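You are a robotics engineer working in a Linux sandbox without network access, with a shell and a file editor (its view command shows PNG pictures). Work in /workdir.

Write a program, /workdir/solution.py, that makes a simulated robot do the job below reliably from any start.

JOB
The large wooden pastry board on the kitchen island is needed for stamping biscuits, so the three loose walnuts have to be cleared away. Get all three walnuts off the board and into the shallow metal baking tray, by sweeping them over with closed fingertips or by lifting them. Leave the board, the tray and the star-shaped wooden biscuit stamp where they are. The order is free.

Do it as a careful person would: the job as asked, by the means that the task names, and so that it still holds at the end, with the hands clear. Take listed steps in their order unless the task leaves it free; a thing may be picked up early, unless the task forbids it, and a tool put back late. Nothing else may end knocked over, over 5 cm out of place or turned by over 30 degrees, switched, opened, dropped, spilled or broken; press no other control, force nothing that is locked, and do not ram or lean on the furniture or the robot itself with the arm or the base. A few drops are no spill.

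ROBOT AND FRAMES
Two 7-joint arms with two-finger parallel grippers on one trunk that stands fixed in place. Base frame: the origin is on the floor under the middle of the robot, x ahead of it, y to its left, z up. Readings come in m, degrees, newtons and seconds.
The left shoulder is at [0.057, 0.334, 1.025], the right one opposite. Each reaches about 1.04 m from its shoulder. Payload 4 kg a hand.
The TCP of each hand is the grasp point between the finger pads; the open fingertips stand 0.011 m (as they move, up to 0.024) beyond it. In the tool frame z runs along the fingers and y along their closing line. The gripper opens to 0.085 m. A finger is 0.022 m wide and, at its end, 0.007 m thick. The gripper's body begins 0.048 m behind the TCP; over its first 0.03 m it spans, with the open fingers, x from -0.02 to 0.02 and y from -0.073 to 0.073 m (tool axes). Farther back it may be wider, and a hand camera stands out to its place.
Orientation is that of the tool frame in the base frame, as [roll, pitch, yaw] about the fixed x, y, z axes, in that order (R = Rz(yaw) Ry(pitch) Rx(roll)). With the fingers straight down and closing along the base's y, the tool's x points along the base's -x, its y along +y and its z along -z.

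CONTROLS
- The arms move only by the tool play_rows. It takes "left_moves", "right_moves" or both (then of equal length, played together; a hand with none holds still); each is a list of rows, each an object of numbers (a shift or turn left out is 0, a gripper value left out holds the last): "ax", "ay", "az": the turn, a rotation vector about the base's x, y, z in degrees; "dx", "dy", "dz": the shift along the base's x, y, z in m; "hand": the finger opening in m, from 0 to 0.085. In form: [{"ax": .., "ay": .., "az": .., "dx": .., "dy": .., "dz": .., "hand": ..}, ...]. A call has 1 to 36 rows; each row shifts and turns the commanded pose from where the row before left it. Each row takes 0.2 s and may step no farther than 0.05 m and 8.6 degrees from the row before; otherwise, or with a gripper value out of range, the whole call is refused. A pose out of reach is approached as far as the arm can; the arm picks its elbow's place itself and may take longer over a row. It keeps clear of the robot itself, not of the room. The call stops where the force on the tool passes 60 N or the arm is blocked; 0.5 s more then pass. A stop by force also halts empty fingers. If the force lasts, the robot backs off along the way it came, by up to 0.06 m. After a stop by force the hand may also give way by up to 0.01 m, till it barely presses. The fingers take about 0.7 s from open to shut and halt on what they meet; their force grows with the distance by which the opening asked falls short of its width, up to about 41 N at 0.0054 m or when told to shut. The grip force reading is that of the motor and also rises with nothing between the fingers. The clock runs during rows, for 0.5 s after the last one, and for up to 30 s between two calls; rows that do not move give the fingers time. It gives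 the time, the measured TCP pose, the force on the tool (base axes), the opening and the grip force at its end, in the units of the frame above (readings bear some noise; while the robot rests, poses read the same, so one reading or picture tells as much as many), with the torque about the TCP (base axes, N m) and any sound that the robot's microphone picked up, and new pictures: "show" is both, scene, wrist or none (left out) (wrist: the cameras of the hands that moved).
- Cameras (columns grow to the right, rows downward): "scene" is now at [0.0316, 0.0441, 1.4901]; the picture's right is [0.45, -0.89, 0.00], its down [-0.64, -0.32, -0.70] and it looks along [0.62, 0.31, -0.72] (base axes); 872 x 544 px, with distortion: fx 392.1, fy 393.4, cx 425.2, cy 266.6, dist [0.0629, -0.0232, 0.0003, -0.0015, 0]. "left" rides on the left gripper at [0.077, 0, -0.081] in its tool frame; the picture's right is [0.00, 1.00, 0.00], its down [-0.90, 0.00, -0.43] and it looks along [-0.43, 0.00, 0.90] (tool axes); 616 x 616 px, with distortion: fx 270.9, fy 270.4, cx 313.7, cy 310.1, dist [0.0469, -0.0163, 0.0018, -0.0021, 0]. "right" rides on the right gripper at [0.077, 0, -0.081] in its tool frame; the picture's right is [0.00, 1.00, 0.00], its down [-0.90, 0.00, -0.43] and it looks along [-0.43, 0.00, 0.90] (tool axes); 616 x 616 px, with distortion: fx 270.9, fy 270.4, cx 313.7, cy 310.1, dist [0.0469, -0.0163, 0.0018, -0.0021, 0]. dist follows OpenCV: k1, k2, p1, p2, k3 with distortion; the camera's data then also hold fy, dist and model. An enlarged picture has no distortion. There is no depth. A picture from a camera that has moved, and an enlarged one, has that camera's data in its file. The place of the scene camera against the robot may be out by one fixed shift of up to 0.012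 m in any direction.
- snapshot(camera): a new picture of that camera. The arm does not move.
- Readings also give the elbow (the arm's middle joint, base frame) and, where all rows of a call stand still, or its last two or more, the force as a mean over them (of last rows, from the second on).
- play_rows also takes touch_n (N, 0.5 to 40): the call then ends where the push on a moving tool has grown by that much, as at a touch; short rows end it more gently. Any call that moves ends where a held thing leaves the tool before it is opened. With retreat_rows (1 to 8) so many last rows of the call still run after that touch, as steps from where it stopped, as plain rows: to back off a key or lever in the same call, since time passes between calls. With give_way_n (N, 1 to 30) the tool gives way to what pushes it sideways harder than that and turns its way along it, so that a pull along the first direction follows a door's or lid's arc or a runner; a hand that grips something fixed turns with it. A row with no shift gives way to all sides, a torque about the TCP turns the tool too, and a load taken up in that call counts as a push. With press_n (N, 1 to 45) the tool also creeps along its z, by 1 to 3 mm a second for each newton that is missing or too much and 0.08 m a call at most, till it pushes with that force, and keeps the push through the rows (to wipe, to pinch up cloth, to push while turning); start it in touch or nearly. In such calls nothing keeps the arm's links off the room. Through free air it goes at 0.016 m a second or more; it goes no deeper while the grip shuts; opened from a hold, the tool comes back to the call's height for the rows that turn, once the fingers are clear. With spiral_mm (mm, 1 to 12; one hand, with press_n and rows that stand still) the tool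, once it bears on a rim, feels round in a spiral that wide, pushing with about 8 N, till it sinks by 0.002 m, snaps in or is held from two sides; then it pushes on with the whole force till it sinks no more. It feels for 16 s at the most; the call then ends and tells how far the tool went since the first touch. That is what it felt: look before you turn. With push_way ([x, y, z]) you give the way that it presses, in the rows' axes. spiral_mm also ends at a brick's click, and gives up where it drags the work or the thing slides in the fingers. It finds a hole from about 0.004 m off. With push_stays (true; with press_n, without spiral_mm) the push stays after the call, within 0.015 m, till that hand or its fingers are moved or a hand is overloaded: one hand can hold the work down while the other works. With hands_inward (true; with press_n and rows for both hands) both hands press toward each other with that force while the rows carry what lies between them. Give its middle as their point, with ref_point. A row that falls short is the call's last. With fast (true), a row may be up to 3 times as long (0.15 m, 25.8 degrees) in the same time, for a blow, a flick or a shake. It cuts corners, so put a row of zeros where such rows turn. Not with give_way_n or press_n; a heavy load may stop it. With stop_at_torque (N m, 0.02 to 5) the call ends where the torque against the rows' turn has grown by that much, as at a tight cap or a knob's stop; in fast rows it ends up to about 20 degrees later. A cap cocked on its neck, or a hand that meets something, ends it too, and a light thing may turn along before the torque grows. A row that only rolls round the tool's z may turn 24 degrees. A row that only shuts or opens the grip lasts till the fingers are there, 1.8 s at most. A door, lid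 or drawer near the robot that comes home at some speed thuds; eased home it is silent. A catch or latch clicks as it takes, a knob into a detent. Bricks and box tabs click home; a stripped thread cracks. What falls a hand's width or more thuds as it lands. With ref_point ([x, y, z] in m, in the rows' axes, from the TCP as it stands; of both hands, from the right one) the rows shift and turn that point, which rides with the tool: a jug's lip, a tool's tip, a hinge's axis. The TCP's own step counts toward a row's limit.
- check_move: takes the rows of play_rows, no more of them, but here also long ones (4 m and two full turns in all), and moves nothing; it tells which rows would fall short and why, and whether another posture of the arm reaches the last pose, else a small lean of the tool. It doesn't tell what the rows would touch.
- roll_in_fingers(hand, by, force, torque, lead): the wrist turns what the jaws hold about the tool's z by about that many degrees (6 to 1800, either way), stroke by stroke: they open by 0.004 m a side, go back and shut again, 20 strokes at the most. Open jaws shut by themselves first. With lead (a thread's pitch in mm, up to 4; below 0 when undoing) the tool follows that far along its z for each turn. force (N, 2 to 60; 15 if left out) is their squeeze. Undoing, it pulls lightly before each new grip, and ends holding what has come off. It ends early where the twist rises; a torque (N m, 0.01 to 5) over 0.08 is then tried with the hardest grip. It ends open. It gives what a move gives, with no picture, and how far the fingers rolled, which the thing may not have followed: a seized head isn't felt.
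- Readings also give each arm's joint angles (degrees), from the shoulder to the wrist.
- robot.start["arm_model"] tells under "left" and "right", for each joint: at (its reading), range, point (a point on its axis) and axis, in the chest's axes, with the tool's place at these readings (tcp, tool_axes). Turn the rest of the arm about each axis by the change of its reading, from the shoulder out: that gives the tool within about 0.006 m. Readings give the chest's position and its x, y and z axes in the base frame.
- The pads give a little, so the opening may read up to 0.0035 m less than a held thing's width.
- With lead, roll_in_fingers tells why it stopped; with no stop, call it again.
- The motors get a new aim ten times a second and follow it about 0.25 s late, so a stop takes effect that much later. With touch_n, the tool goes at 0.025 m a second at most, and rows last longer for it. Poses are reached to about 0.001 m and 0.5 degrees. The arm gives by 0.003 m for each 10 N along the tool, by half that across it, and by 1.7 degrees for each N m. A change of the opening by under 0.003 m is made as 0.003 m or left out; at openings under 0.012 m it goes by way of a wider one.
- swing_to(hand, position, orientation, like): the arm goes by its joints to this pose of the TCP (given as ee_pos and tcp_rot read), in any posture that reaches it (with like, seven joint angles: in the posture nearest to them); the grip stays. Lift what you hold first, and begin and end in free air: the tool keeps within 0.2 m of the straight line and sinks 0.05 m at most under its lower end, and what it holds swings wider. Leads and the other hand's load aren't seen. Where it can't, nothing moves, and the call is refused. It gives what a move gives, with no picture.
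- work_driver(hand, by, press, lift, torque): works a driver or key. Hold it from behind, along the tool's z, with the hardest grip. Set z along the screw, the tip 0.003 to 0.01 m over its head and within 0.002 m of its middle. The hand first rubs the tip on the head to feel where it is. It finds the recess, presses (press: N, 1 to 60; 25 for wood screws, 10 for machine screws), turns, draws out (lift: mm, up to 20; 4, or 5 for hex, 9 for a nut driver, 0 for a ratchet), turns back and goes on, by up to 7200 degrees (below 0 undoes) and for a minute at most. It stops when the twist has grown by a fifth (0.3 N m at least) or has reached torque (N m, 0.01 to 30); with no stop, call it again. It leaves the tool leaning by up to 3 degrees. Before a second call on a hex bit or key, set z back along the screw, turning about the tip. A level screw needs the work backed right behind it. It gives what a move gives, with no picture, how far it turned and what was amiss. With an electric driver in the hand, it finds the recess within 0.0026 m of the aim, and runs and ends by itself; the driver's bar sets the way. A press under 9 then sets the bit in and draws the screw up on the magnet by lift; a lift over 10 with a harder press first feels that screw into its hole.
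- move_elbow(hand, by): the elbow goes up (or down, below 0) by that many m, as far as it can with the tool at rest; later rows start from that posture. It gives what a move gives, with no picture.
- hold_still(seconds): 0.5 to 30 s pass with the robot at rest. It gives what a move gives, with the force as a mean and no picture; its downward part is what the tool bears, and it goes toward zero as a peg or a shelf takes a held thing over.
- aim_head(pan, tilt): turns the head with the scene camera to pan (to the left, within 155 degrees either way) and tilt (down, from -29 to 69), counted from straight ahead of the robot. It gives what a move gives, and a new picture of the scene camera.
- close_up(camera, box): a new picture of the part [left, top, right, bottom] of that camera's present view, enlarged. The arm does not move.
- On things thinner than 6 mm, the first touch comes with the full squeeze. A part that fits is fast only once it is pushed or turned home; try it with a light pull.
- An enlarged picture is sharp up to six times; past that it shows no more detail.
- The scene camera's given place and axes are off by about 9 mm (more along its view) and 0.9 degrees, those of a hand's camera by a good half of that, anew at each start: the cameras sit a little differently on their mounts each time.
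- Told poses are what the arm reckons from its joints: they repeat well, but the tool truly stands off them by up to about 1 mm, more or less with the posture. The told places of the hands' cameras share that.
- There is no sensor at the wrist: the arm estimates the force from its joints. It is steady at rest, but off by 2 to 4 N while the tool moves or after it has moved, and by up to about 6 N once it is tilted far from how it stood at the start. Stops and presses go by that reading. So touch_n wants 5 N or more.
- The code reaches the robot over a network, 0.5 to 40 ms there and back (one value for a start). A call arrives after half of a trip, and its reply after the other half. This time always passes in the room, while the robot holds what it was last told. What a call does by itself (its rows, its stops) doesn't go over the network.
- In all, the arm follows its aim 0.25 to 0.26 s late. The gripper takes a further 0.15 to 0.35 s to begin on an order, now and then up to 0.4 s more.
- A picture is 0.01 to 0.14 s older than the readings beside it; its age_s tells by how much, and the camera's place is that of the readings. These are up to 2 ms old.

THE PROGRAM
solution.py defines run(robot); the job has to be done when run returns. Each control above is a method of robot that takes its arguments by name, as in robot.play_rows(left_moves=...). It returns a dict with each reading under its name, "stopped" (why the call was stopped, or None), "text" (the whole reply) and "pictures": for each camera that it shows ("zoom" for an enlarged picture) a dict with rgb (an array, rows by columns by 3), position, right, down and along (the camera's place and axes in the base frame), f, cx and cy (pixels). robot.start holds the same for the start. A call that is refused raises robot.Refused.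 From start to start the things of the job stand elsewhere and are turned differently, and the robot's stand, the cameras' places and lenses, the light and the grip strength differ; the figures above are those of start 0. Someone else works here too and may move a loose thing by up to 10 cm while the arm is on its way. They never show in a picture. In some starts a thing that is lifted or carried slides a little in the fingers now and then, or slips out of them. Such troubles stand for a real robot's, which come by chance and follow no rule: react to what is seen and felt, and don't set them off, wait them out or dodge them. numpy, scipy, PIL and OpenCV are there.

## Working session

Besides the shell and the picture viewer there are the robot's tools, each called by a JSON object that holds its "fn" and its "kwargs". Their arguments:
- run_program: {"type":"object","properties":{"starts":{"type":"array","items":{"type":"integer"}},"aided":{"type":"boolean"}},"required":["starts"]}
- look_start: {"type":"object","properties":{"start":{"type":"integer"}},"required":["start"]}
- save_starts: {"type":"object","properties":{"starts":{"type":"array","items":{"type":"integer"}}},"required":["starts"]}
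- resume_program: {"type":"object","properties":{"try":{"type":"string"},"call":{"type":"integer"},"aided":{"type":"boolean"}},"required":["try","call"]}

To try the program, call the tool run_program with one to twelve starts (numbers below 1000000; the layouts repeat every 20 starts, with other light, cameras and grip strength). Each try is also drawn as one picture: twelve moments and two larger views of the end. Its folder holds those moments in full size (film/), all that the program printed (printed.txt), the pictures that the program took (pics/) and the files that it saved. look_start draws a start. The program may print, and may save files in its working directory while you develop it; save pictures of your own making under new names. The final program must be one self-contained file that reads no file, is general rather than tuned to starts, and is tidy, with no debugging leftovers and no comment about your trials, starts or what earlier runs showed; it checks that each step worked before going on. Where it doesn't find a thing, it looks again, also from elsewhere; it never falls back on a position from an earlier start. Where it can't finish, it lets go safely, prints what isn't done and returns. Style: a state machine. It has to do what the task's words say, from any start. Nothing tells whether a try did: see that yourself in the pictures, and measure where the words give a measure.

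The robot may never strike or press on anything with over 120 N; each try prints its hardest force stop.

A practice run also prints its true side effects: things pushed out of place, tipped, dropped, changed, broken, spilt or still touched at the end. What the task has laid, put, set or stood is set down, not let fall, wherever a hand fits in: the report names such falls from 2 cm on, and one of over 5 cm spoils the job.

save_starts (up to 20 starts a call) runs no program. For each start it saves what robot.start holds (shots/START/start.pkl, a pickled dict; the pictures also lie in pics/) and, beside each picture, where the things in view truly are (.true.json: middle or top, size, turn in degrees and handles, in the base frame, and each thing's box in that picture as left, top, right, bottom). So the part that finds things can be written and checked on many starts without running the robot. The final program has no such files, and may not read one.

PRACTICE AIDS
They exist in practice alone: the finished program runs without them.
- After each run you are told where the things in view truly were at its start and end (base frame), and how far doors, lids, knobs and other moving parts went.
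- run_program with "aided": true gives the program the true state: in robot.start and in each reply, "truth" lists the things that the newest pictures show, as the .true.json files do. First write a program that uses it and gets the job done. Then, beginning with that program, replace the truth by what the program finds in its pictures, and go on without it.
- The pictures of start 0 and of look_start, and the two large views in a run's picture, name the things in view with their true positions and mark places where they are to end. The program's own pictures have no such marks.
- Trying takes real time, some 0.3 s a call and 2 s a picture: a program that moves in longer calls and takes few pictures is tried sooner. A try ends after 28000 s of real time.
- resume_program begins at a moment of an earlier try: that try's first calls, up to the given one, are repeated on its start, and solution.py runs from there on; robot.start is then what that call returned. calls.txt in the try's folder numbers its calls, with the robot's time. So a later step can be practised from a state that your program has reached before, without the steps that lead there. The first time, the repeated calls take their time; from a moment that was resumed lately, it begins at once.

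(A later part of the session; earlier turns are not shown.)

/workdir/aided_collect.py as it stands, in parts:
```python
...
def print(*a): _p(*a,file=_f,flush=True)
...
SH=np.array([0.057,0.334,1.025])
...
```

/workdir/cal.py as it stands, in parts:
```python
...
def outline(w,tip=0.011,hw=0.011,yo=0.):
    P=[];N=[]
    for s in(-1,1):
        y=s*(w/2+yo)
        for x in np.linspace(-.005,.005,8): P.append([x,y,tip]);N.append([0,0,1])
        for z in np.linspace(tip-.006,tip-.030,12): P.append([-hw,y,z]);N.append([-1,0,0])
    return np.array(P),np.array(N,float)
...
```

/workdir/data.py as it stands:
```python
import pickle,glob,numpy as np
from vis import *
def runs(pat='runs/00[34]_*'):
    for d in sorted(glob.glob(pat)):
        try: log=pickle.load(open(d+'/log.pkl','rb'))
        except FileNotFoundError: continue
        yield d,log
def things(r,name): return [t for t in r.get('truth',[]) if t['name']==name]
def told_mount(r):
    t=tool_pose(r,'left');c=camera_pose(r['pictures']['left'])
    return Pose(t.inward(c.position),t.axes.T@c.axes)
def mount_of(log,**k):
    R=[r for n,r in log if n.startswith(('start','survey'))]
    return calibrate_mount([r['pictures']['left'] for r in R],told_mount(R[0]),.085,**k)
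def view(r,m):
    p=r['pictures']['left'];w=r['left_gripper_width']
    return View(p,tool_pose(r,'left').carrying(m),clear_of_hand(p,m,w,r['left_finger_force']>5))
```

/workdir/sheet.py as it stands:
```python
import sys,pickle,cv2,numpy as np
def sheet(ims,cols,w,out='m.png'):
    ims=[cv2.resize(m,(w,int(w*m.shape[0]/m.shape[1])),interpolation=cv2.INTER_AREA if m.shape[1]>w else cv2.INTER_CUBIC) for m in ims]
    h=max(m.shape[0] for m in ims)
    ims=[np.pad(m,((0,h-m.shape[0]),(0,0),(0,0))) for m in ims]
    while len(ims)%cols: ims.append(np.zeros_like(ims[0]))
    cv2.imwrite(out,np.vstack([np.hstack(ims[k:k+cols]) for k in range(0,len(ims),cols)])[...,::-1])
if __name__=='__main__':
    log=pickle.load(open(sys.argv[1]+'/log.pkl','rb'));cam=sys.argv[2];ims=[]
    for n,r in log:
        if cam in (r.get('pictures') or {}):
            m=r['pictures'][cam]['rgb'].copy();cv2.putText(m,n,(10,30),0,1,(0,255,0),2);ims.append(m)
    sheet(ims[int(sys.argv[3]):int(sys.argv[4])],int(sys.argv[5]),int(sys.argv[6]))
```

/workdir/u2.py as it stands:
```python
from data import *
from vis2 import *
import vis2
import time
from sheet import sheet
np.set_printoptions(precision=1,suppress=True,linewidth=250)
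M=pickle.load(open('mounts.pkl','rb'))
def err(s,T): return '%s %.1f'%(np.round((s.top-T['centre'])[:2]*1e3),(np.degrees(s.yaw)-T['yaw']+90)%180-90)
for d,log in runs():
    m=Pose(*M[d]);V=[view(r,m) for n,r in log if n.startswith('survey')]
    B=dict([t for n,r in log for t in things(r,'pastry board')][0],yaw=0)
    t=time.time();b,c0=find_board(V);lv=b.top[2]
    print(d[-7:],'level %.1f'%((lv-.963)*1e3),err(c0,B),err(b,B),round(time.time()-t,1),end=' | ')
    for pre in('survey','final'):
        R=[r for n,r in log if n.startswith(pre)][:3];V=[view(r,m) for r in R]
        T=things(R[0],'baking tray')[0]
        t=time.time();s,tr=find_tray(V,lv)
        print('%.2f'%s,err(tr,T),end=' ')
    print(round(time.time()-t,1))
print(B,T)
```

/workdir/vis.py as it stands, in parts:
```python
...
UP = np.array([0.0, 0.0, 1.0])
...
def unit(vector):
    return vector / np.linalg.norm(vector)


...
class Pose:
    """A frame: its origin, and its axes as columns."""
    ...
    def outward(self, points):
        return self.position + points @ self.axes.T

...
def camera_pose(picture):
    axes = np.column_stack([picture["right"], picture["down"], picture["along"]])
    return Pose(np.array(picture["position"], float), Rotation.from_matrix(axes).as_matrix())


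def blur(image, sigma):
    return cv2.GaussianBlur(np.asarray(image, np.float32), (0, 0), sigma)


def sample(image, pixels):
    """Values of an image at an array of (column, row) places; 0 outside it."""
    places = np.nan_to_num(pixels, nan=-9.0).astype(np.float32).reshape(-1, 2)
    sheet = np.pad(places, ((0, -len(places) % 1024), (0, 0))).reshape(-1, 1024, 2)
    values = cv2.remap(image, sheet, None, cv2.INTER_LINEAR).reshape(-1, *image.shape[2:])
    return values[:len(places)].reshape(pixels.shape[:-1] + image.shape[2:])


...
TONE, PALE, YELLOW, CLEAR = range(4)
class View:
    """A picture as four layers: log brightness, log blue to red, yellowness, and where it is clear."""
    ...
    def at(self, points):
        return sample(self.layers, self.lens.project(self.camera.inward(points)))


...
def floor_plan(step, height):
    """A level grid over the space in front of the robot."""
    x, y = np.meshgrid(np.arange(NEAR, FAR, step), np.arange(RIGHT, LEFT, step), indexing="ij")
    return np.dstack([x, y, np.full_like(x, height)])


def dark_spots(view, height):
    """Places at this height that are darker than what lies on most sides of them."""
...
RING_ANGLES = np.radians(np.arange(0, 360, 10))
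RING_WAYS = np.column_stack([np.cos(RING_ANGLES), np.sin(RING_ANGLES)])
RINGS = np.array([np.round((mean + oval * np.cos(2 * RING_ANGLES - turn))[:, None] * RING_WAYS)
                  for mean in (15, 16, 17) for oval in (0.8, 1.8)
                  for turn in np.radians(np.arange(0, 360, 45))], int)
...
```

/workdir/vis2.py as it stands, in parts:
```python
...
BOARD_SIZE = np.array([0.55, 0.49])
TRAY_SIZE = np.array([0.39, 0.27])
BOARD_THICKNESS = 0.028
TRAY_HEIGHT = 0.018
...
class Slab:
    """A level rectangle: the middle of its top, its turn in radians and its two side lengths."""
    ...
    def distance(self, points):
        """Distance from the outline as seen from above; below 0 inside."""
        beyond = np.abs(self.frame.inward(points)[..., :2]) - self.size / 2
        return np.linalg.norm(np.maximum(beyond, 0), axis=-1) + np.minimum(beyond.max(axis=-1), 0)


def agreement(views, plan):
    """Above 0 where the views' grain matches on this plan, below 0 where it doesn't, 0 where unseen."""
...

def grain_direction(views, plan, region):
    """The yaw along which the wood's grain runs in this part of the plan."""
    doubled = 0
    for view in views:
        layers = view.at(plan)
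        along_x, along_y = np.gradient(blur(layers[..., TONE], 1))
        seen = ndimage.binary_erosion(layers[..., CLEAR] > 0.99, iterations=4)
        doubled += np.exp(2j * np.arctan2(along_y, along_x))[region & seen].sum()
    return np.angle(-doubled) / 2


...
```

```bash
cd /workdir && cat > u4.py <<'EOF'
from data import *
from vis2 import *
from sheet import sheet
np.set_printoptions(precision=1,suppress=True,linewidth=250)
M=pickle.load(open('mounts.pkl','rb'))
D=[]
shifts=np.arange(-.2,.2,.001)
for d,log in runs():
    m=Pose(*M[d]);V=[view(r,m) for n,r in log if n.startswith('survey')]
    B=[t for n,r in log for t in things(r,'pastry board')][0]
    frame=Pose(np.array(B['centre'])+.014*UP,np.eye(3));out=[]
    for axis in (0,1):
        o=[]
        for side,v in product((-1,1),V):
            line = np.zeros((len(shifts), 40, 3))
            line[..., axis] = shifts[:, None] + side * BOARD_SIZE[axis] / 2
            line[..., 1 - axis] = np.linspace(-0.45, 0.45, 40) * BOARD_SIZE[1 - axis]
            inner, outer = (v.at(frame.outward(line + side * way * np.eye(3)[axis])) for way in (-0.003, 0.003))
            seen = inner[..., CLEAR] * outer[..., CLEAR] > 0.99
            o.append((inner-outer)*seen[...,None])
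        out.append(np.concatenate(o,1))
    D.append(out)
for LK in ([0,0,15,0],[0,0,30,0],[3,0,15,0],[3,-2,15,0],[5,-3,15,0],[0,-3,15,0],[6,0,20,0],[5,0,5,0]):
    R=[]
    for out in D:
        r=[]
        for a in out:
            f=np.clip(a@np.array(LK,float),-1,1).sum(1);near=np.abs(shifts)<.011
            r+=[f[near].max()/f[~near].max(),shifts[near][f[near].argmax()]*1e3]
        R.append(r)
    R=np.array(R);print(LK,'x',np.sort(R[:,0])[:6],'y',np.sort(R[:,2])[:6],R[:,1].mean(),R[:,1].std(),R[:,3].mean(),R[:,3].std())
EOF
python u4.py
```

```text
[0, 0, 15, 0] x [2.  2.  2.4 2.9 3.1 3.5] y [1.4 1.5 1.7 1.7 1.7 1.9] 2.428571428571597 3.717031951787914 2.428571428571597 1.5452362609131398
[0, 0, 30, 0] x [2.  2.2 2.2 2.7 2.9 3.2] y [1.1 1.2 1.3 1.3 1.5 1.5] 2.1428571428573115 4.580348440537546 2.1428571428573115 1.4069796859708734
[3, 0, 15, 0] x [0.4 1.5 1.8 2.1 2.1 2.2] y [1.2 1.6 1.8 1.9 1.9 1.9] 2.7142857142858827 3.3258419219493787 2.0000000000001683 1.4142135623730963
[3, -2, 15, 0] x [1.4 1.5 1.8 2.6 3.2 3.3] y [1.5 2.  2.1 2.2 2.2 2.3] 2.857142857143027 2.7217941261796668 1.8571428571430248 1.4069796859708732
[5, -3, 15, 0] x [1.2 1.3 1.6 2.3 3.2 3.4] y [1.4 1.8 1.9 2.  2.  2. ] 1.5714285714287395 3.416645926600402 1.5714285714287393 1.3997084244475315
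[0, -3, 15, 0] x [1.  1.  1.  1.  5.8 6. ] y [1.  1.1 1.5 1.7 2.1 2.1] 0.5714285714287384 2.821202522590217 0.21428571428588117 2.596111692198038
[6, 0, 20, 0] x [0.3 1.3 1.6 1.6 1.9 2. ] y [1.1 1.3 1.5 1.6 1.6 1.6] 0.8571428571430244 4.7638091430094525 1.928571428571597 1.7098156005122622
[5, 0, 5, 0] x [0.4 0.5 1.1 1.5 1.6 1.9] y [1.1 1.6 1.8 2.  2.1 2.1] -1.2857142857141206 3.368521749300459 1.5714285714287388 1.3997084244475315
```

```bash
cd /workdir && python - <<'EOF'
s=open('vis2.py').read()
a=s.index('def grain_direction')
s=s[:a]+'''def edge_evidence(views, plan, mix):
    """A map whose sum over an area tells how much this mix of the layers falls across its outline."""
    slope, count = 0, 0
    for view in views:
        layers = view.at(plan)
        seen = ndimage.binary_erosion(layers[..., CLEAR] > 0.99, iterations=3)
        gradient = np.array(np.gradient(blur(layers[..., :CLEAR] @ mix, 0.7)))
        slope += seen * gradient / np.maximum(np.linalg.norm(gradient, axis=0), 1)
        count += seen
    slope /= np.maximum(count, 1)
    return -np.gradient(slope[0], axis=0) - np.gradient(slope[1], axis=1)


def place_slab(evidence, plan, size):
    """The rectangle of this size that covers the most evidence, and the evidence per outline cell."""
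    step = plan[1, 0, 0] - plan[0, 0, 0]
    reach = int(np.linalg.norm(size) / 2 / step) + 1
    window = step * np.mgrid[-reach:reach + 1, -reach:reach + 1, :1][..., 0].transpose(1, 2, 0)
    found = []
    for yaw in np.radians(np.arange(0, 180, YS)):
        cover = np.clip(0.5 - Slab(np.zeros(3), yaw, size).distance(window) / step, 0, 1)
        score = cv2.filter2D(np.float32(evidence), -1, np.float32(cover), borderType=cv2.BORDER_CONSTANT)
        found.append((Slab(plan.reshape(-1, 3)[score.argmax()], yaw, size), score.max() * step / (2 * size.sum())))
    return max(found, key=lambda pair: pair[1])

YS=1.5
BM=[3,-2,30];BW=0.01
TM=[0,4,0];TW=0.03

def find_board(views):
    """The board is the highest wide surface whose grain matches between the views."""
    heights = np.arange(0.86, 1.06, 0.004)
    support = np.array([cv2.blur(agreement(views, floor_plan(0.004, h)), (60, 60)).max() for h in heights])
    peaks = (support == ndimage.maximum_filter(support, 5)) & (support > 0.12)
    if not peaks.any():
        return None
    plan = floor_plan(0.004, heights[peaks].max())
    board, score = place_slab(edge_evidence(views, plan, BM) + BW * agreement(views, plan), plan, BOARD_SIZE)
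    inside = board.distance(plan) < -0.02
    lift = max(np.arange(-0.008, 0.008, 0.0005), key=lambda lift: agreement(views, plan + lift * UP)[inside].sum())
    return replace(board, top=board.top + lift * UP),score


def woodiness(view, plan):
    layers = view.at(plan)
    seen = layers[..., CLEAR] > 0.99
    pale = blur(layers[..., PALE], 1)
    wood = np.percentile(pale[seen], 15)
    return np.clip((pale / wood - 0.55) / 0.2, 0, 1) * seen, seen


def find_tray(views, level):
    plan = floor_plan(0.004, level - BOARD_THICKNESS + TRAY_HEIGHT)
    wood, seen = np.sum([woodiness(view, plan) for view in views], axis=0)
    wood = wood / np.maximum(seen, 1)
    return place_slab(edge_evidence(views, plan, TM) - TW * wood, plan, TRAY_SIZE)
'''
open('vis2.py','w').write(s)
s=open('u2.py').read()
s=s.replace("err(c0,B)","'%.2f'%c0").replace("s,tr=find_tray","tr,s=find_tray")
open('u2.py','w').write(s)
EOF
python u2.py
```

```text
_start1 level -0.5 0.51 [1. 1.] 0.0 1.9 | 0.86 [0. 1.] -0.0 0.85 [0. 1.] -0.0 0.5
start14 level 2.0 0.49 [ 1. -1.] 0.0 1.9 | 0.81 [-4.  0.] 0.0 0.79 [-4.  0.] 0.0 0.5
start19 level -0.5 0.67 [3. 2.] 0.0 1.9 | 0.68 [-2.  1.] -1.0 0.67 [-2.  1.] -1.0 0.5
_start9 level 0.5 0.39 [-2.  3.] 0.0 2.0 | 0.60 [-5.  4.] 0.0 0.59 [-5.  4.] 0.0 0.5
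start20 level -1.0 0.62 [1. 0.] 0.0 1.8 | 0.85 [-2.  1.] 0.0 0.81 [-2.  4.] 0.0 0.5
start24 level -3.0 0.65 [1. 6.] 0.0 1.8 | 0.76 [-3.  4.] -1.0 0.76 [-4.  3.] 0.5 0.5
start27 level 0.5 0.47 [0. 3.] 0.0 1.8 | 0.61 [-4.  0.] -0.5 0.49 [-1.  3.] -1.0 0.5
start33 level 0.0 0.48 [1. 2.] 0.0 1.8 | 0.84 [-3.  0.] 0.0 0.82 [-5.  1.] 0.0 0.5
start35 level 2.0 0.44 [0. 5.] 0.0 1.8 | 0.74 [-3.  2.] 0.0 0.75 [-5.  2.] 0.0 0.5
start37 level -0.5 0.49 [1. 3.] 0.0 1.8 | 0.88 [0. 0.] 0.0 0.85 [ 0. -1.] 0.0 0.5
start42 level 2.0 0.47 [3. 0.] 0.0 1.9 | 0.75 [-4.  1.] 0.0 0.71 [-3.  0.] 0.0 0.5
start48 level -2.5 0.55 [4. 3.] 0.0 2.0 | 0.79 [-1.  3.] 0.0 0.77 [1. 2.] -0.5 0.5
start51 level -1.5 0.50 [7. 1.] 0.0 1.9 | 0.57 [2. 1.] 0.0 0.56 [-1.  2.] 0.0 0.5
start56 level 0.5 0.59 [7. 0.] 0.0 1.9 | 0.84 [2. 0.] -0.5 0.51 [1. 5.] 0.0 0.5
{'name': 'pastry board', 'centre': [0.675, -0.172, 0.949], 'size': [0.49, 0.55, 0.028], 'yaw': 0, 'tilt': 0, 'foot_top_z': [0.935, 0.963]} {'name': 'baking tray', 'centre': [0.533, 0.115, 0.944], 'size': [0.39, 0.27, 0.018], 'yaw': 0.0, 'tilt': 0, 'foot_top_z': [0.935, 0.953]}
```

```bash
cd /workdir && cat > u5.py <<'EOF'
from data import *
from vis2 import *
from sheet import sheet
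np.set_printoptions(precision=1,suppress=True,linewidth=250)
M=pickle.load(open('mounts.pkl','rb'))
def err(s,T): return '%3.0f/%3.0f'%(np.linalg.norm((s.top-T['centre'])[:2])*1e3,(np.degrees(s.yaw)-T['yaw']+90)%180-90)
ims=[]
for d,log in runs():
    m=Pose(*M[d]);print(d[-7:],end=' ')
    for n,r in log:
        if n!='carry' or not things(r,'baking tray'): continue
        T=things(r,'baking tray')[0];h=view(r,m);p=r['pictures']['scene'];s=View(p,camera_pose(p))
        a,sa=find_tray([h,s],.963);b,sb=find_tray([s],.963)
        print('|',err(a,T),'%.2f'%sa,err(b,T),'%.2f'%sb,end=' ')
        last=p['rgb']
    ims.append(last)
    print()
sheet(ims[:12],3,520)
EOF
python u5.py
```

```text
_start1 |  16/ -1 0.63  16/ -1 0.59 |  21/ -0 0.59  16/ -0 0.60 |  21/ -0 0.55  16/ -0 0.58 
start14 |   9/  0 0.66  13/  0 0.68 |   9/  0 0.72  13/  0 0.72 |   9/  0 0.71  13/  0 0.71 
start19 |  16/  0 0.67  16/  0 0.71 |  16/  0 0.59  16/  0 0.67 |  16/  0 0.58  16/  0 0.64 
_start9 |  32/ -2 0.42  32/ -2 0.43 |  32/ -2 0.36  33/  0 0.41 |  33/  0 0.39  33/  0 0.41 
start20 |  26/  0 0.51  26/  0 0.50 |  29/ -2 0.44  29/ -2 0.45 |  33/  0 0.51  33/  0 0.48 |  33/  0 0.46  33/  0 0.48 
start24 |  41/  0 0.53  41/ -1 0.52 |  39/  0 0.49  39/  0 0.49 |  39/  0 0.50  39/  0 0.48 |  39/  0 0.44  39/  0 0.48 
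start27 |  25/ -0 0.51  25/ -0 0.54 |  21/ -2 0.38  22/ -0 0.38 |  22/ -2 0.33  22/ -2 0.34 | 379/ 89 0.30  95/  0 0.32 |  20/ -1 0.33  24/ -2 0.30 | 379/ 89 0.30  24/ -2 0.35 
start33 |  23/  0 0.71  23/  0 0.71 |  25/  0 0.57  25/  0 0.63 |  25/  0 0.56  25/  0 0.63 |  21/  0 0.61  25/  0 0.61 
start35 |   2/  0 0.75   5/  0 0.78 |   4/  0 0.71   4/  0 0.68 |   4/  0 0.70   4/  0 0.70 |   4/  0 0.69   4/  0 0.69 
start37 |  24/  0 0.50  24/  0 0.53 |  21/  0 0.66  21/  0 0.66 |  21/  2 0.57  21/  2 0.66 |  21/  2 0.49  21/  2 0.64 
start42 |  15/  0 0.54  18/  2 0.58 |  18/  0 0.44  21/  0 0.45 |  21/  0 0.44  21/  0 0.53 |  18/  2 0.47  21/  0 0.51 
start48 |  17/  0 0.70  17/  0 0.77 |  15/  0 0.69  15/  0 0.72 |  20/  1 0.57  20/  1 0.58 |  16/  1 0.55  16/  1 0.56 |  19/  1 0.58  16/  1 0.55 |  14/  1 0.54  16/  1 0.55 |  16/  1 0.52  16/  1 0.53 
start51 |   4/  0 0.74   4/  0 0.73 |   5/  0 0.45   5/  0 0.45 |   3/ -0 0.39   5/ -0 0.38 |   8/ -0 0.44  12/ -0 0.44 |   9/  0 0.38   4/  0 0.39 |   4/  0 0.41 185/  0 0.39 | 185/  0 0.37  13/  0 0.38 
start56 |   2/ -0 0.77   2/ -0 0.77 |   4/  0 0.63   4/  0 0.62 |   4/  2 0.41   6/  2 0.40 |   1/  0 0.39   1/  0 0.42 |   3/  0 0.38   3/  0 0.36 |   6/  0 0.38   6/  2 0.35 |   3/  0 0.41   3/  0 0.36 
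```

View /workdir/m.png

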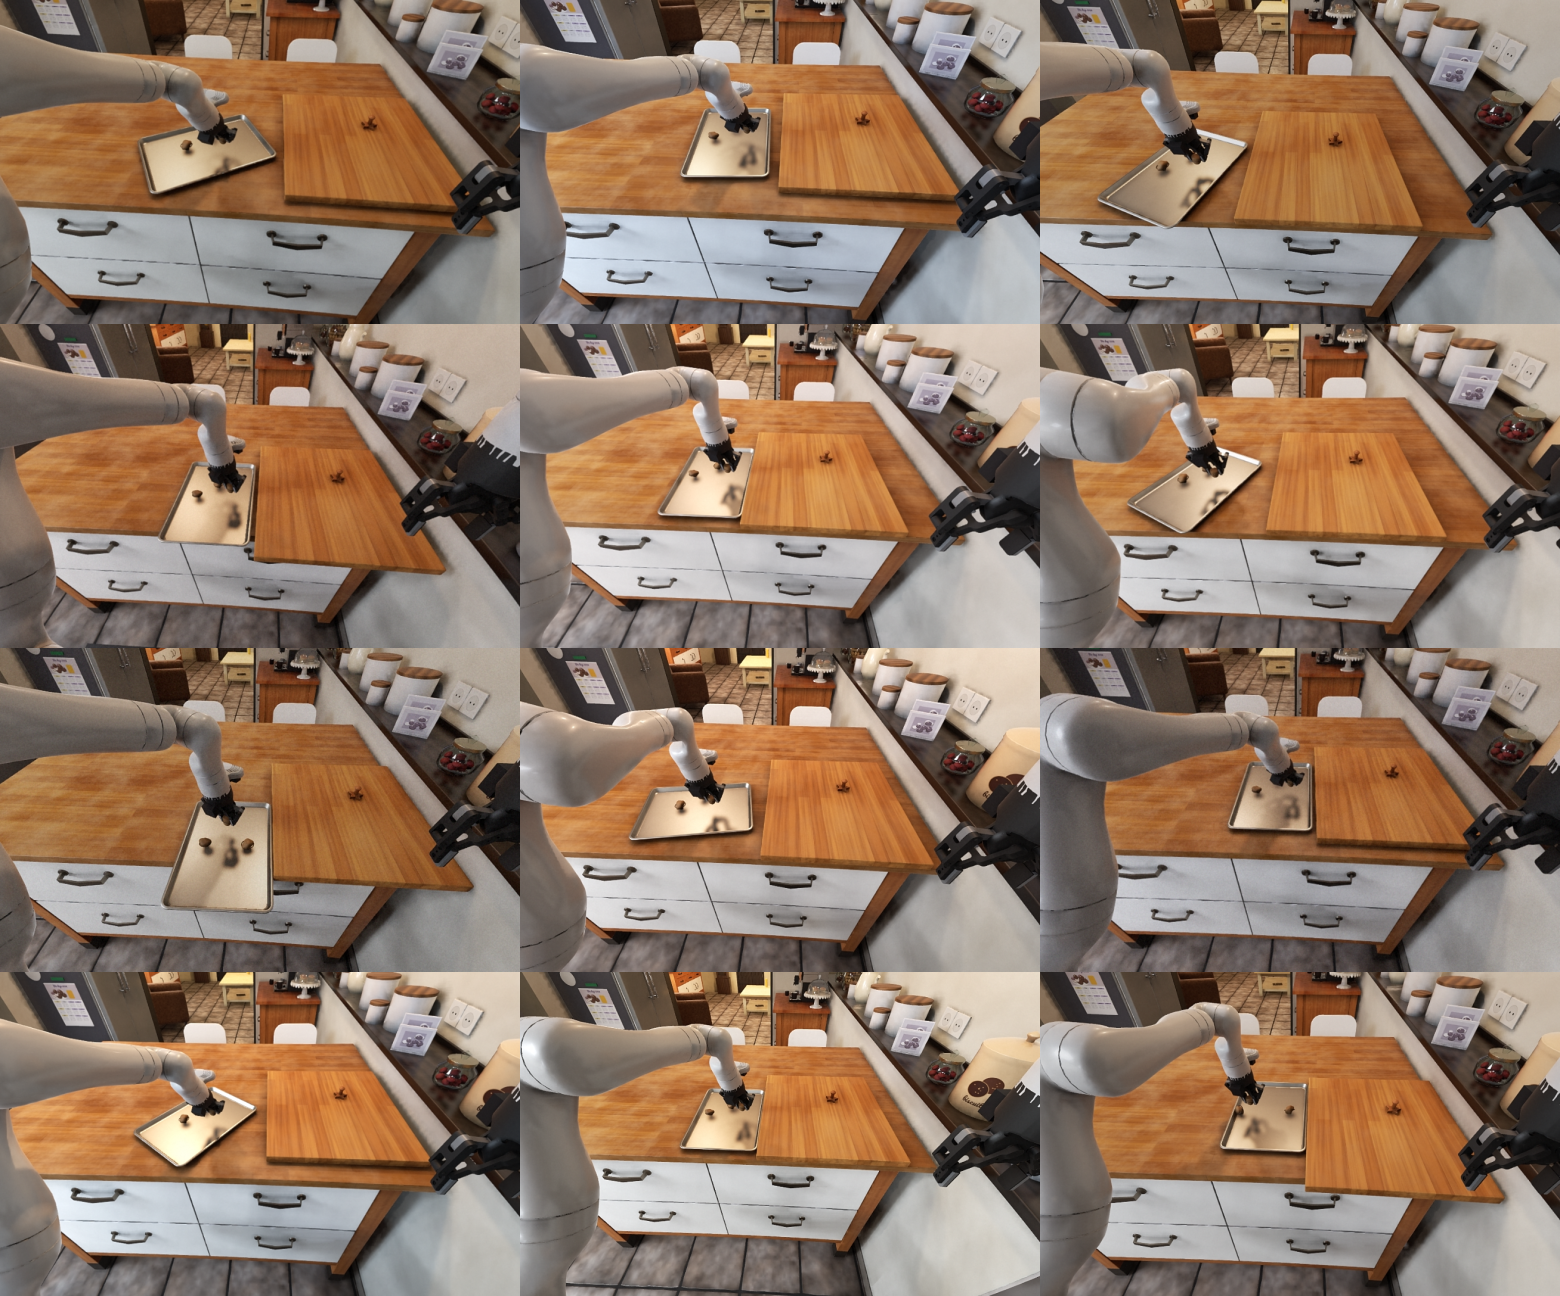

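```bash
cd /workdir && cat > vis3.py <<'EOF'
from vis2 import *

def ring_fit(view, guess):
    """The best walnut-sized ring near a point: its middle, and how much it looks like a walnut."""
    sight = unit(guess - view.camera.position)
    across = unit(np.cross(sight, [1.0, 0.0, 0.0]))
    axes = 0.001 * np.array([across, np.cross(sight, across)])
    half, search = 44, 22
    grid = np.dstack(np.meshgrid(*2 * [np.arange(-half, half + 1)]))
    patch = view.at(guess + grid @ axes)
    smooth = np.where(patch[..., CLEAR:] > 0.99, blur(patch, 0.7), np.float32(np.nan))
    inside, outside = (sample(smooth, half + grid + side * RING_WAYS[:, None, None]) for side in (-2.5, 2.5))
    step_out, step_in = outside[..., TONE] - smooth[..., TONE], inside[..., TONE] - smooth[..., TONE]
    groove = np.clip(step_out + np.minimum(step_in, step_out), -0.1, 0.25)
    edge = np.nan_to_num(groove + np.minimum(np.abs(inside[..., PALE] - outside[..., PALE]), 0.2))
    windows = np.lib.stride_tricks.sliding_window_view(edge, 2 * [2 * search + 1], axis=(1, 2))
    corners = RINGS + half - search
    rings = windows[np.arange(len(RING_ANGLES)), corners[..., 1], corners[..., 0]]
    shape, row, column = np.unravel_index(rings.mean(axis=1).argmax(), rings[:, 0].shape)
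    centre = np.array([column, row]) - search
    shell = np.median(patch[np.linalg.norm(grid - centre, axis=2) < 11], axis=0)
    return guess + centre @ axes, np.sort(rings[shape, :, row, column]), shell
EOF
cat > u6.py <<'EOF'
from data import *
from vis3 import *
import time
M=pickle.load(open('mounts.pkl','rb'))
rows=[]
for d,log in runs():
    m=Pose(*M[d]);t=time.time()
    for i,(n,r) in enumerate(log):
        if not n.startswith(('survey','mid','final','pre','down')): continue
        v=view(r,m);W=[np.array(t['centre']) for t in things(r,'walnut')];S=[np.array(t['centre']) for t in things(r,'star biscuit stamp')]
        for g,c in zip(*dark_spots(v,.965)):
            p,q,sh=ring_fit(v,g);s=unit(p-v.camera.position)
            off=lambda w:np.linalg.norm(np.cross(w-p,s))
            k=min(W,key=off) if W else None
            lab=0
            if k is not None and off(k)<.03: lab=(1 if k[2]>.97 else 2 if k[2]<.9525 else 3) if off(k)<.009 else 5
            elif S and off(S[0])<.05: lab=4
            rows.append((d,i,n,lab,v.camera.position,p,q,sh,c))
    print(d,time.time()-t,flush=True)
pickle.dump(rows,open('rows2.pkl','wb'))
EOF
python u6.py
```

```text
runs/003_start1 8.208128452301025
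runs/003_start14 8.614802360534668
runs/003_start19 6.971695184707642
runs/003_start9 7.373217344284058
runs/004_start20 8.49444055557251
runs/004_start24 8.722082614898682
runs/004_start27 8.894370794296265
runs/004_start33 8.369227409362793
runs/004_start35 9.456289529800415
runs/004_start37 9.59273886680603
runs/004_start42 8.129993200302124
runs/004_start48 9.070186138153076
runs/004_start51 11.542766332626343
runs/004_start56 10.151135444641113
```

```bash
cd /workdir && cat > u7.py <<'EOF'
import pickle,numpy as np
np.set_printoptions(precision=3,suppress=True,linewidth=190)
R=pickle.load(open('rows2.pkl','rb'))
Q=np.array([r[6] for r in R]);SH=np.array([r[7] for r in R]);L=np.array([r[3] for r in R]);N=np.array([r[2][:3] for r in R])
P=np.array([r[5] for r in R])
for k in(1,2,3,4): print(k,(L==k).sum(),'pale',np.percentile(SH[L==k,1],[0,1,10,50,90,99,100]),'yel',np.percentile(SH[L==k,2],[0,1,10,50,90,99,100]))
def report(nm,s):
    for grp,msk in(('far',~np.isin(N,['pre','dow'])),('pre',N=='pre'),('dow',N=='dow')):
        print(nm,grp,'pos',*[np.percentile(s[(L==k)&msk],[0,2,10,50]) for k in(1,2,3)],'neg',np.sort(s[(L==0)&msk])[::-1][[0,2,5,20,80]],'stamp',np.sort(s[(L==4)&msk])[::-1][[0,2,5]])
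for n in(36,27):
  for k,w,ky in((0,0,0),(.5,.15,0),(.5,.15,2)):
    s=Q[:,:n].mean(1)-k*np.maximum(np.abs(SH[:,1]+.88)-w,0)-ky*np.maximum(-.06-SH[:,2],0)
    report(f'{n} {k} {w} {ky}',s)
EOF
python u7.py
```

```text
1 470 pale [-1.327 -1.292 -1.084 -0.904 -0.755 -0.569  0.   ] yel [-0.091 -0.083 -0.069 -0.048 -0.024 -0.     0.002]
2 69 pale [-1.295 -1.279 -1.154 -0.997 -0.77  -0.723 -0.698] yel [-0.1   -0.099 -0.088 -0.059 -0.03  -0.015 -0.015]
3 118 pale [-1.327 -1.317 -1.075 -0.949 -0.769 -0.645  0.   ] yel [-0.083 -0.082 -0.072 -0.054 -0.035 -0.015  0.   ]
4 196 pale [-1.501 -1.453 -1.414 -1.311 -1.142  0.     0.   ] yel [-0.123 -0.121 -0.107 -0.072  0.     0.017  0.027]
36 0 0 0 far pos [0.105 0.154 0.26  0.315] [0.149 0.171 0.229 0.257] [0.103 0.211 0.306 0.383] neg [0.261 0.256 0.255 0.243 0.219] stamp [0.239 0.231 0.228]
36 0 0 0 pre pos [0.036 0.182 0.267 0.303] [0.164 0.192 0.254 0.308] [0.171 0.187 0.248 0.319] neg [0.203 0.2   0.193 0.174 0.147] stamp [0.211 0.207 0.203]
36 0 0 0 dow pos [0.177 0.196 0.217 0.248] [0.231 0.231 0.239 0.291] [0.306 0.307 0.307 0.336] neg [0.206 0.196 0.181 0.15  0.101] stamp [0.216 0.203 0.196]
36 0.5 0.15 0 far pos [-0.26   0.146  0.25   0.315] [0.149 0.171 0.222 0.257] [-0.262  0.187  0.288  0.381] neg [0.249 0.248 0.239 0.201 0.173] stamp [0.152 0.144 0.11 ]
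36 0.5 0.15 0 pre pos [0.036 0.108 0.26  0.301] [0.164 0.192 0.254 0.308] [0.171 0.184 0.235 0.319] neg [0.155 0.151 0.148 0.136 0.101] stamp [0.101 0.097 0.064]
36 0.5 0.15 0 dow pos [0.074 0.1   0.14  0.225] [0.122 0.129 0.154 0.239] [0.164 0.165 0.171 0.253] neg [0.157 0.15  0.141 0.095 0.001] stamp [0.07  0.063 0.053]
36 0.5 0.15 2 far pos [-0.26   0.146  0.245  0.314] [0.149 0.171 0.219 0.253] [-0.262  0.176  0.267  0.376] neg [0.214 0.209 0.204 0.195 0.162] stamp [0.128 0.115 0.072]
36 0.5 0.15 2 pre pos [0.016 0.094 0.256 0.3  ] [0.164 0.192 0.232 0.304] [0.171 0.182 0.223 0.306] neg [0.15  0.147 0.143 0.124 0.083] stamp [0.098 0.064 0.046]
36 0.5 0.15 2 dow pos [0.053 0.067 0.12  0.217] [0.052 0.056 0.078 0.219] [0.128 0.128 0.132 0.226] neg [ 0.141  0.138  0.129  0.083 -0.008] stamp [0.035 0.023 0.008]
27 0 0 0 far pos [0.004 0.078 0.201 0.27 ] [0.088 0.107 0.16  0.207] [0.004 0.131 0.258 0.361] neg [0.201 0.192 0.19  0.176 0.146] stamp [0.194 0.171 0.166]
27 0 0 0 pre pos [0.    0.111 0.206 0.255] [0.077 0.116 0.195 0.261] [0.078 0.099 0.181 0.275] neg [0.129 0.118 0.111 0.097 0.061] stamp [0.137 0.134 0.13 ]
27 0 0 0 dow pos [0.103 0.115 0.15  0.186] [0.162 0.166 0.18  0.244] [0.258 0.259 0.26  0.298] neg [0.125 0.116 0.092 0.069 0.043] stamp [0.146 0.127 0.122]
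27 0.5 0.15 0 far pos [-0.361  0.066  0.188  0.27 ] [0.088 0.107 0.16  0.207] [-0.361  0.115  0.234  0.361] neg [0.182 0.18  0.168 0.126 0.097] stamp [0.094 0.085 0.054]
27 0.5 0.15 0 pre pos [-0.031  0.011  0.205  0.254] [0.077 0.116 0.195 0.261] [0.078 0.096 0.167 0.275] neg [0.091 0.065 0.062 0.052 0.032] stamp [ 0.035  0.009 -0.015]
27 0.5 0.15 0 dow pos [0.007 0.032 0.076 0.162] [0.057 0.074 0.106 0.185] [0.117 0.118 0.124 0.213] neg [ 0.071  0.068  0.059  0.036 -0.045] stamp [-0.005 -0.006 -0.027]
27 0.5 0.15 2 far pos [-0.361  0.066  0.187  0.269] [0.088 0.107 0.149 0.191] [-0.361  0.096  0.222  0.352] neg [0.145 0.135 0.132 0.117 0.09 ] stamp [0.071 0.056 0.031]
27 0.5 0.15 2 pre pos [-0.031 -0.004  0.197  0.252] [0.077 0.116 0.177 0.256] [0.078 0.094 0.155 0.262] neg [0.069 0.061 0.055 0.045 0.024] stamp [ 0.009 -0.015 -0.028]
27 0.5 0.15 2 dow pos [-0.013  0.     0.063  0.158] [-0.014  0.001  0.034  0.167] [0.08  0.081 0.085 0.187] neg [ 0.069  0.061  0.051  0.027 -0.052] stamp [-0.035 -0.044 -0.071]
```

```bash
cd /workdir && cat > u8.py <<'EOF'
from data import *
from vis3 import *
np.set_printoptions(precision=3,suppress=True,linewidth=190)
R=pickle.load(open('rows2.pkl','rb'))
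def meeting(rays):
    across=[np.eye(3)-np.outer(d,d) for o,d,*_ in rays]
    return np.linalg.solve(sum(across),sum(a@r[0] for a,r in zip(across,rays)))
def miss(r,p): return np.linalg.norm(np.cross(p-r[0],r[1]))
E=[]
for d,log in runs():
    for i,(n,r) in enumerate(log):
        if n not in('survey0','mid0','final0'): continue
        W={t['size'][0]:np.array(t['centre']) for j in range(3) for t in things(log[i+j][1],'walnut')}
        S=[(x[4],unit(x[5]-x[4]),x[6].mean()-.5*max(abs(x[7][1]+.92)-.2,0),x[1]) for x in R if x[0]==d and i<=x[1]<i+3]
        S=[s for s in S if s[2]>.1]
        C=[]
        for a,b in combinations(S,2):
            if a[3]==b[3]: continue
            p=meeting([a,b])
            if miss(a,p)<.004 and .935<p[2]<.993: C.append(((a[2]+b[2])/2,p))
        out=[]
        for s,p in sorted(C,key=lambda c:-c[0]):
            if all(np.linalg.norm(p-q)>.024 for _,q in out):
                out.append((s,p))
        txt=''
        for s,p in out[:6]:
            w=min(W.values(),key=lambda w:np.linalg.norm(w-p));e=p-w
            if np.linalg.norm(e)<.02: E.append(e);txt+=' %.2f(%s)'%(s,'b' if w[2]>.97 else 'c' if w[2]<.9525 else 't')
            else: txt+='  X%.2f%s'%(s,p)
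        print(d[-2:],n,len(W),txt)
E=np.array(E)*1e3;print(E.mean(0),E.std(0),np.abs(E).max(0))
EOF
python u8.py
```

```text
t1 survey0 3  0.35(b) 0.32(b) 0.30(b)  X0.16[ 0.491 -0.179  0.971]  X0.15[ 0.492 -0.232  0.976]  X0.15[ 0.514 -0.051  0.948]
t1 final0 3  0.43(t) 0.42(t) 0.39(t)  X0.16[ 0.491 -0.232  0.974]  X0.16[ 0.492 -0.179  0.979]  X0.15[ 0.513 -0.051  0.95 ]
14 survey0 3  0.33(b) 0.32(b) 0.30(b)  X0.18[0.643 0.027 0.945]  X0.14[0.628 0.326 0.955]  X0.13[0.776 0.332 0.955]
14 final0 3  0.38(t) 0.37(t) 0.36(t)  X0.14[0.776 0.331 0.956]  X0.13[0.746 0.332 0.954]  X0.13[0.596 0.325 0.954]
19 survey0 3  0.37(b) 0.34(b) 0.32(b)  X0.14[0.428 0.192 0.959]  X0.13[0.788 0.286 0.936]  X0.13[0.77  0.268 0.965]
19 final0 3  0.39(t) 0.37(t) 0.36(t)  X0.18[0.69  0.192 0.952]  X0.13[0.426 0.195 0.952]  X0.13[0.77  0.268 0.966]
t9 survey0 3  0.36(b) 0.35(b) 0.30(b)  X0.16[0.433 0.314 0.951]  X0.13[0.669 0.309 0.959]
t9 final0 3  0.43(t) 0.42(t) 0.40(t)  X0.16[0.433 0.314 0.95 ]  X0.14[0.428 0.01  0.952]  X0.14[0.673 0.308 0.959]
20 survey0 3  0.35(b) 0.32(b) 0.26(b)  X0.17[ 0.782 -0.174  0.974]
20 mid0 3  0.33(b) 0.26(b) 0.25(c)  X0.17[ 0.783 -0.174  0.973]  X0.14[0.762 0.108 0.95 ]  X0.14[0.627 0.407 0.959]
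20 final0 3  0.41(t) 0.40(t) 0.39(t)  X0.17[ 0.77  -0.173  0.987]
24 survey0 3  0.35(b) 0.33(b) 0.31(b)  X0.15[0.693 0.219 0.949]  X0.14[0.823 0.241 0.951]  X0.13[0.646 0.244 0.939]
24 mid0 3  0.36(b) 0.34(b)  X0.14[0.701 0.219 0.939]  X0.14[0.823 0.269 0.978]  X0.11[0.855 0.318 0.965]  X0.11[0.874 0.336 0.941]
24 final0 3  0.37(t) 0.36(t) 0.35(t)  X0.14[0.832 0.28  0.969]
27 survey0 3  0.37(b) 0.36(b) 0.31(b)  X0.19[0.426 0.086 0.936]  X0.17[0.437 0.084 0.965]  X0.16[0.429 0.028 0.955]
27 mid0 3  0.37(b) 0.36(b) 0.25(c)  X0.19[0.424 0.084 0.937]  X0.16[0.438 0.057 0.987]  X0.16[0.43  0.027 0.96 ]
27 final0 3  0.42(t) 0.41(t) 0.39(t)  X0.14[0.672 0.113 0.95 ]  X0.13[0.666 0.086 0.968]  X0.13[0.661 0.058 0.99 ]
33 survey0 3  0.35(b) 0.32(b) 0.32(b)  X0.14[0.613 0.51  0.961]  X0.13[0.773 0.116 0.953]  X0.12[0.483 0.076 0.953]
33 mid0 3  0.36(b) 0.33(b)  X0.17[0.61  0.084 0.948]  X0.15[0.587 0.08  0.943]  X0.14[0.477 0.073 0.972]  X0.14[0.819 0.319 0.936]
33 final0 3  0.41(t) 0.40(t) 0.40(t)  X0.17[0.594 0.078 0.96 ]  X0.14[0.815 0.319 0.938]  X0.14[0.775 0.116 0.952]
35 survey0 3  0.34(b) 0.33(b) 0.30(b)  X0.16[ 0.481 -0.184  0.953]  X0.15[ 0.481 -0.071  0.949]  X0.15[0.806 0.258 0.949]
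35 mid0 3  0.34(b) 0.30(c) 0.29(b)  X0.16[ 0.487 -0.176  0.976]  X0.15[ 0.482 -0.062  0.959]  X0.15[0.806 0.258 0.951]
35 final0 3  0.41(t) 0.41(t) 0.39(t)  X0.16[ 0.489 -0.176  0.986]  X0.15[ 0.485 -0.076  0.975]  X0.15[ 0.736 -0.043  0.948]
37 survey0 3  0.33(b) 0.32(b) 0.32(b)  X0.14[0.53  0.198 0.94 ]  X0.13[ 0.507 -0.264  0.949]  X0.13[0.853 0.106 0.955]
37 mid0 3  0.33(b) 0.32(b) 0.28(c)  X0.18[0.616 0.093 0.991]  X0.13[0.526 0.2   0.938]  X0.13[0.602 0.149 0.939]
37 final0 3  0.39(t) 0.39(t) 0.35(t)  X0.13[0.589 0.168 0.937]  X0.13[0.6   0.463 0.967]  X0.13[0.694 0.092 0.945]
42 survey0 3  0.34(b) 0.32(b) 0.30(b)  X0.20[0.521 0.201 0.955]  X0.20[0.519 0.163 0.943]
42 mid0 3  0.31(b) 0.31(b) 0.26(c)  X0.21[0.526 0.187 0.988]  X0.20[0.519 0.202 0.944]  X0.13[0.596 0.384 0.955]
42 final0 3  0.41(t) 0.39(t) 0.38(t)  X0.23[0.519 0.102 0.937]
48 survey0 3  0.36(b) 0.35(b) 0.32(b)  X0.17[0.478 0.03  0.947]  X0.14[0.486 0.167 0.951]  X0.13[0.723 0.405 0.96 ]
48 mid0 3  0.35(b) 0.34(b) 0.27(c)  X0.17[0.476 0.03  0.948]  X0.14[0.486 0.167 0.954]  X0.12[0.746 0.396 0.959]
48 final0 3  0.39(t) 0.37(t) 0.37(t)  X0.16[0.475 0.007 0.95 ]  X0.14[0.592 0.271 0.953]
51 survey0 3  0.35(b) 0.34(b) 0.32(b)  X0.15[0.531 0.079 0.937]  X0.14[0.693 0.45  0.959]  X0.12[0.634 0.077 0.936]
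51 mid0 3  0.33(b) 0.31(b)  X0.14[0.618 0.454 0.959]  X0.13[0.632 0.152 0.943]  X0.11[0.615 0.075 0.949]
51 final0 3  0.41(t) 0.39(t) 0.30(t)  X0.15[0.85  0.046 0.964]  X0.12[0.859 0.109 0.95 ]  X0.11[0.901 0.047 0.958]
56 survey0 3  0.34(b) 0.34(b) 0.33(b)  X0.15[ 0.733 -0.225  0.965]  X0.13[0.676 0.151 0.945]  X0.13[0.608 0.445 0.955]
56 mid0 3  0.34(b) 0.32(b)  X0.15[ 0.733 -0.225  0.965]  X0.13[0.675 0.151 0.945]  X0.12[ 0.422 -0.268  0.972]  X0.10[0.646 0.087 0.951]
56 final0 3  0.37(t) 0.35(t) 0.33(t)  X0.19[ 0.422 -0.031  0.956]  X0.13[ 0.534 -0.028  0.962]  X0.13[ 0.742 -0.33   0.957]
[-0.457  1.044 -1.69 ] [1.687 1.329 3.199] [4.261 4.627 9.357]
```

```bash
cd /workdir && cat > u9.py <<'EOF'
from data import *
from vis3 import *
np.set_printoptions(precision=3,suppress=True,linewidth=190)
R=pickle.load(open('rows2.pkl','rb'))
def meeting(rays):
    across=[np.eye(3)-np.outer(d,d) for o,d,*_ in rays]
    return np.linalg.solve(sum(across),sum(a@r[0] for a,r in zip(across,rays)))
def miss(r,p): return np.linalg.norm(np.cross(p-r[0],r[1]))
G=[]
for d,log in runs():
    for i,(n,r) in enumerate(log):
        if n not in('survey0','mid0','final0'): continue
        W={t['size'][0]:np.array(t['centre']) for j in range(3) for t in things(log[i+j][1],'walnut')}
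        S=[(x[4],unit(x[5]-x[4]),x,x[1]) for x in R if x[0]==d and i<=x[1]<i+3 and x[6].mean()>.1]
        C=[]
        for a,b in combinations(S,2):
            if a[3]==b[3]: continue
            p=meeting([a,b])
            if miss(a,p)<.004 and .935<p[2]<.993:
                k=min(W,key=lambda k:np.linalg.norm(W[k]-p));e=np.linalg.norm(W[k]-p)
                C.append((a[2],b[2],p,k if e<.012 else 0 if e>.03 else -1))
        G.append((d,n,W,C))
        for k,w in W.items():
            if not any(c[3]==k for c in C): print(d[-2:],n,w,[(s[3]-i,round(s[2][6].mean(),2),round(miss(s,w),4)) for s in S if miss(s,w)<.03])
def ev(nm,f):
    pos=[];neg=[]
    for d,n,W,C in G:
        for k in W:
            s=[(f(c[0])+f(c[1]))/2 for c in C if c[3]==k]
            if s: pos.append(max(s))
        neg.append(max([(f(c[0])+f(c[1]))/2 for c in C if c[3]==0],default=0))
    print(nm,np.sort(pos)[:8],np.sort(neg)[::-1][:6])
for n in(36,27,18):
    for ky in(0,2):
        ev(f'{n} {ky}',lambda x:x[6][:n].mean()-.5*max(abs(x[7][1]+.92)-.2,0)-ky*max(-.07-x[7][2],0))
for d,n,W,C in G:
    if d.endswith('42'):
        c=max((c for c in C if c[3]==0),key=lambda c:c[0][6].mean()+c[1][6].mean());print(c[2],c[0][7],c[1][7],c[0][6][::4],c[1][6][::4])
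EOF
python u9.py
```

```text
24 mid0 [0.819 0.52  0.951] [(0, np.float32(0.24), np.float64(0.0211))]
33 mid0 [0.834 0.44  0.951] [(0, np.float32(0.24), np.float64(0.004))]
51 mid0 [0.739 0.483 0.95 ] [(0, np.float32(0.29), np.float64(0.0047)), (1, np.float32(0.18), np.float64(0.0224))]
56 mid0 [0.757 0.515 0.95 ] [(0, np.float32(0.25), np.float64(0.0028))]
36 0 [0.246 0.251 0.26  0.262 0.262 0.274 0.279 0.291] [0.231 0.214 0.202 0.2   0.194 0.19 ]
36 2 [0.246 0.251 0.26  0.262 0.262 0.274 0.278 0.279] [0.231 0.214 0.202 0.2   0.194 0.188]
27 0 [0.187 0.191 0.201 0.208 0.213 0.215 0.23  0.243] [0.169 0.148 0.136 0.133 0.129 0.127]
27 2 [0.187 0.191 0.201 0.208 0.213 0.215 0.227 0.23 ] [0.169 0.148 0.136 0.133 0.127 0.125]
18 0 [0.119 0.129 0.132 0.134 0.146 0.146 0.155 0.175] [0.105 0.102 0.097 0.092 0.087 0.079]
18 2 [0.119 0.129 0.132 0.133 0.133 0.146 0.146 0.175] [0.105 0.102 0.097 0.092 0.085 0.079]
[ 0.836 -0.203  0.97 ] [ 4.463 -1.444 -0.079  1.   ] [ 4.557 -1.407 -0.086  1.   ] [0.027 0.1   0.126 0.164 0.193 0.214 0.272 0.311 0.37 ] [-0.01   0.076  0.112  0.165  0.193  0.233  0.29   0.334  0.442]
[ 0.836 -0.202  0.97 ] [ 4.535 -1.425 -0.083  1.   ] [ 4.443 -1.45  -0.084  1.   ] [-0.057  0.074  0.128  0.159  0.196  0.217  0.245  0.282  0.408] [0.004 0.091 0.138 0.171 0.186 0.219 0.253 0.35  0.438]
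[0.519 0.102 0.937] [ 4.484 -1.186 -0.06   1.   ] [ 4.357 -1.161 -0.064  1.   ] [-0.013  0.093  0.1    0.118  0.242  0.362  0.374  0.443  0.45 ] [-0.058  0.081  0.142  0.204  0.237  0.258  0.306  0.45   0.45 ]
```

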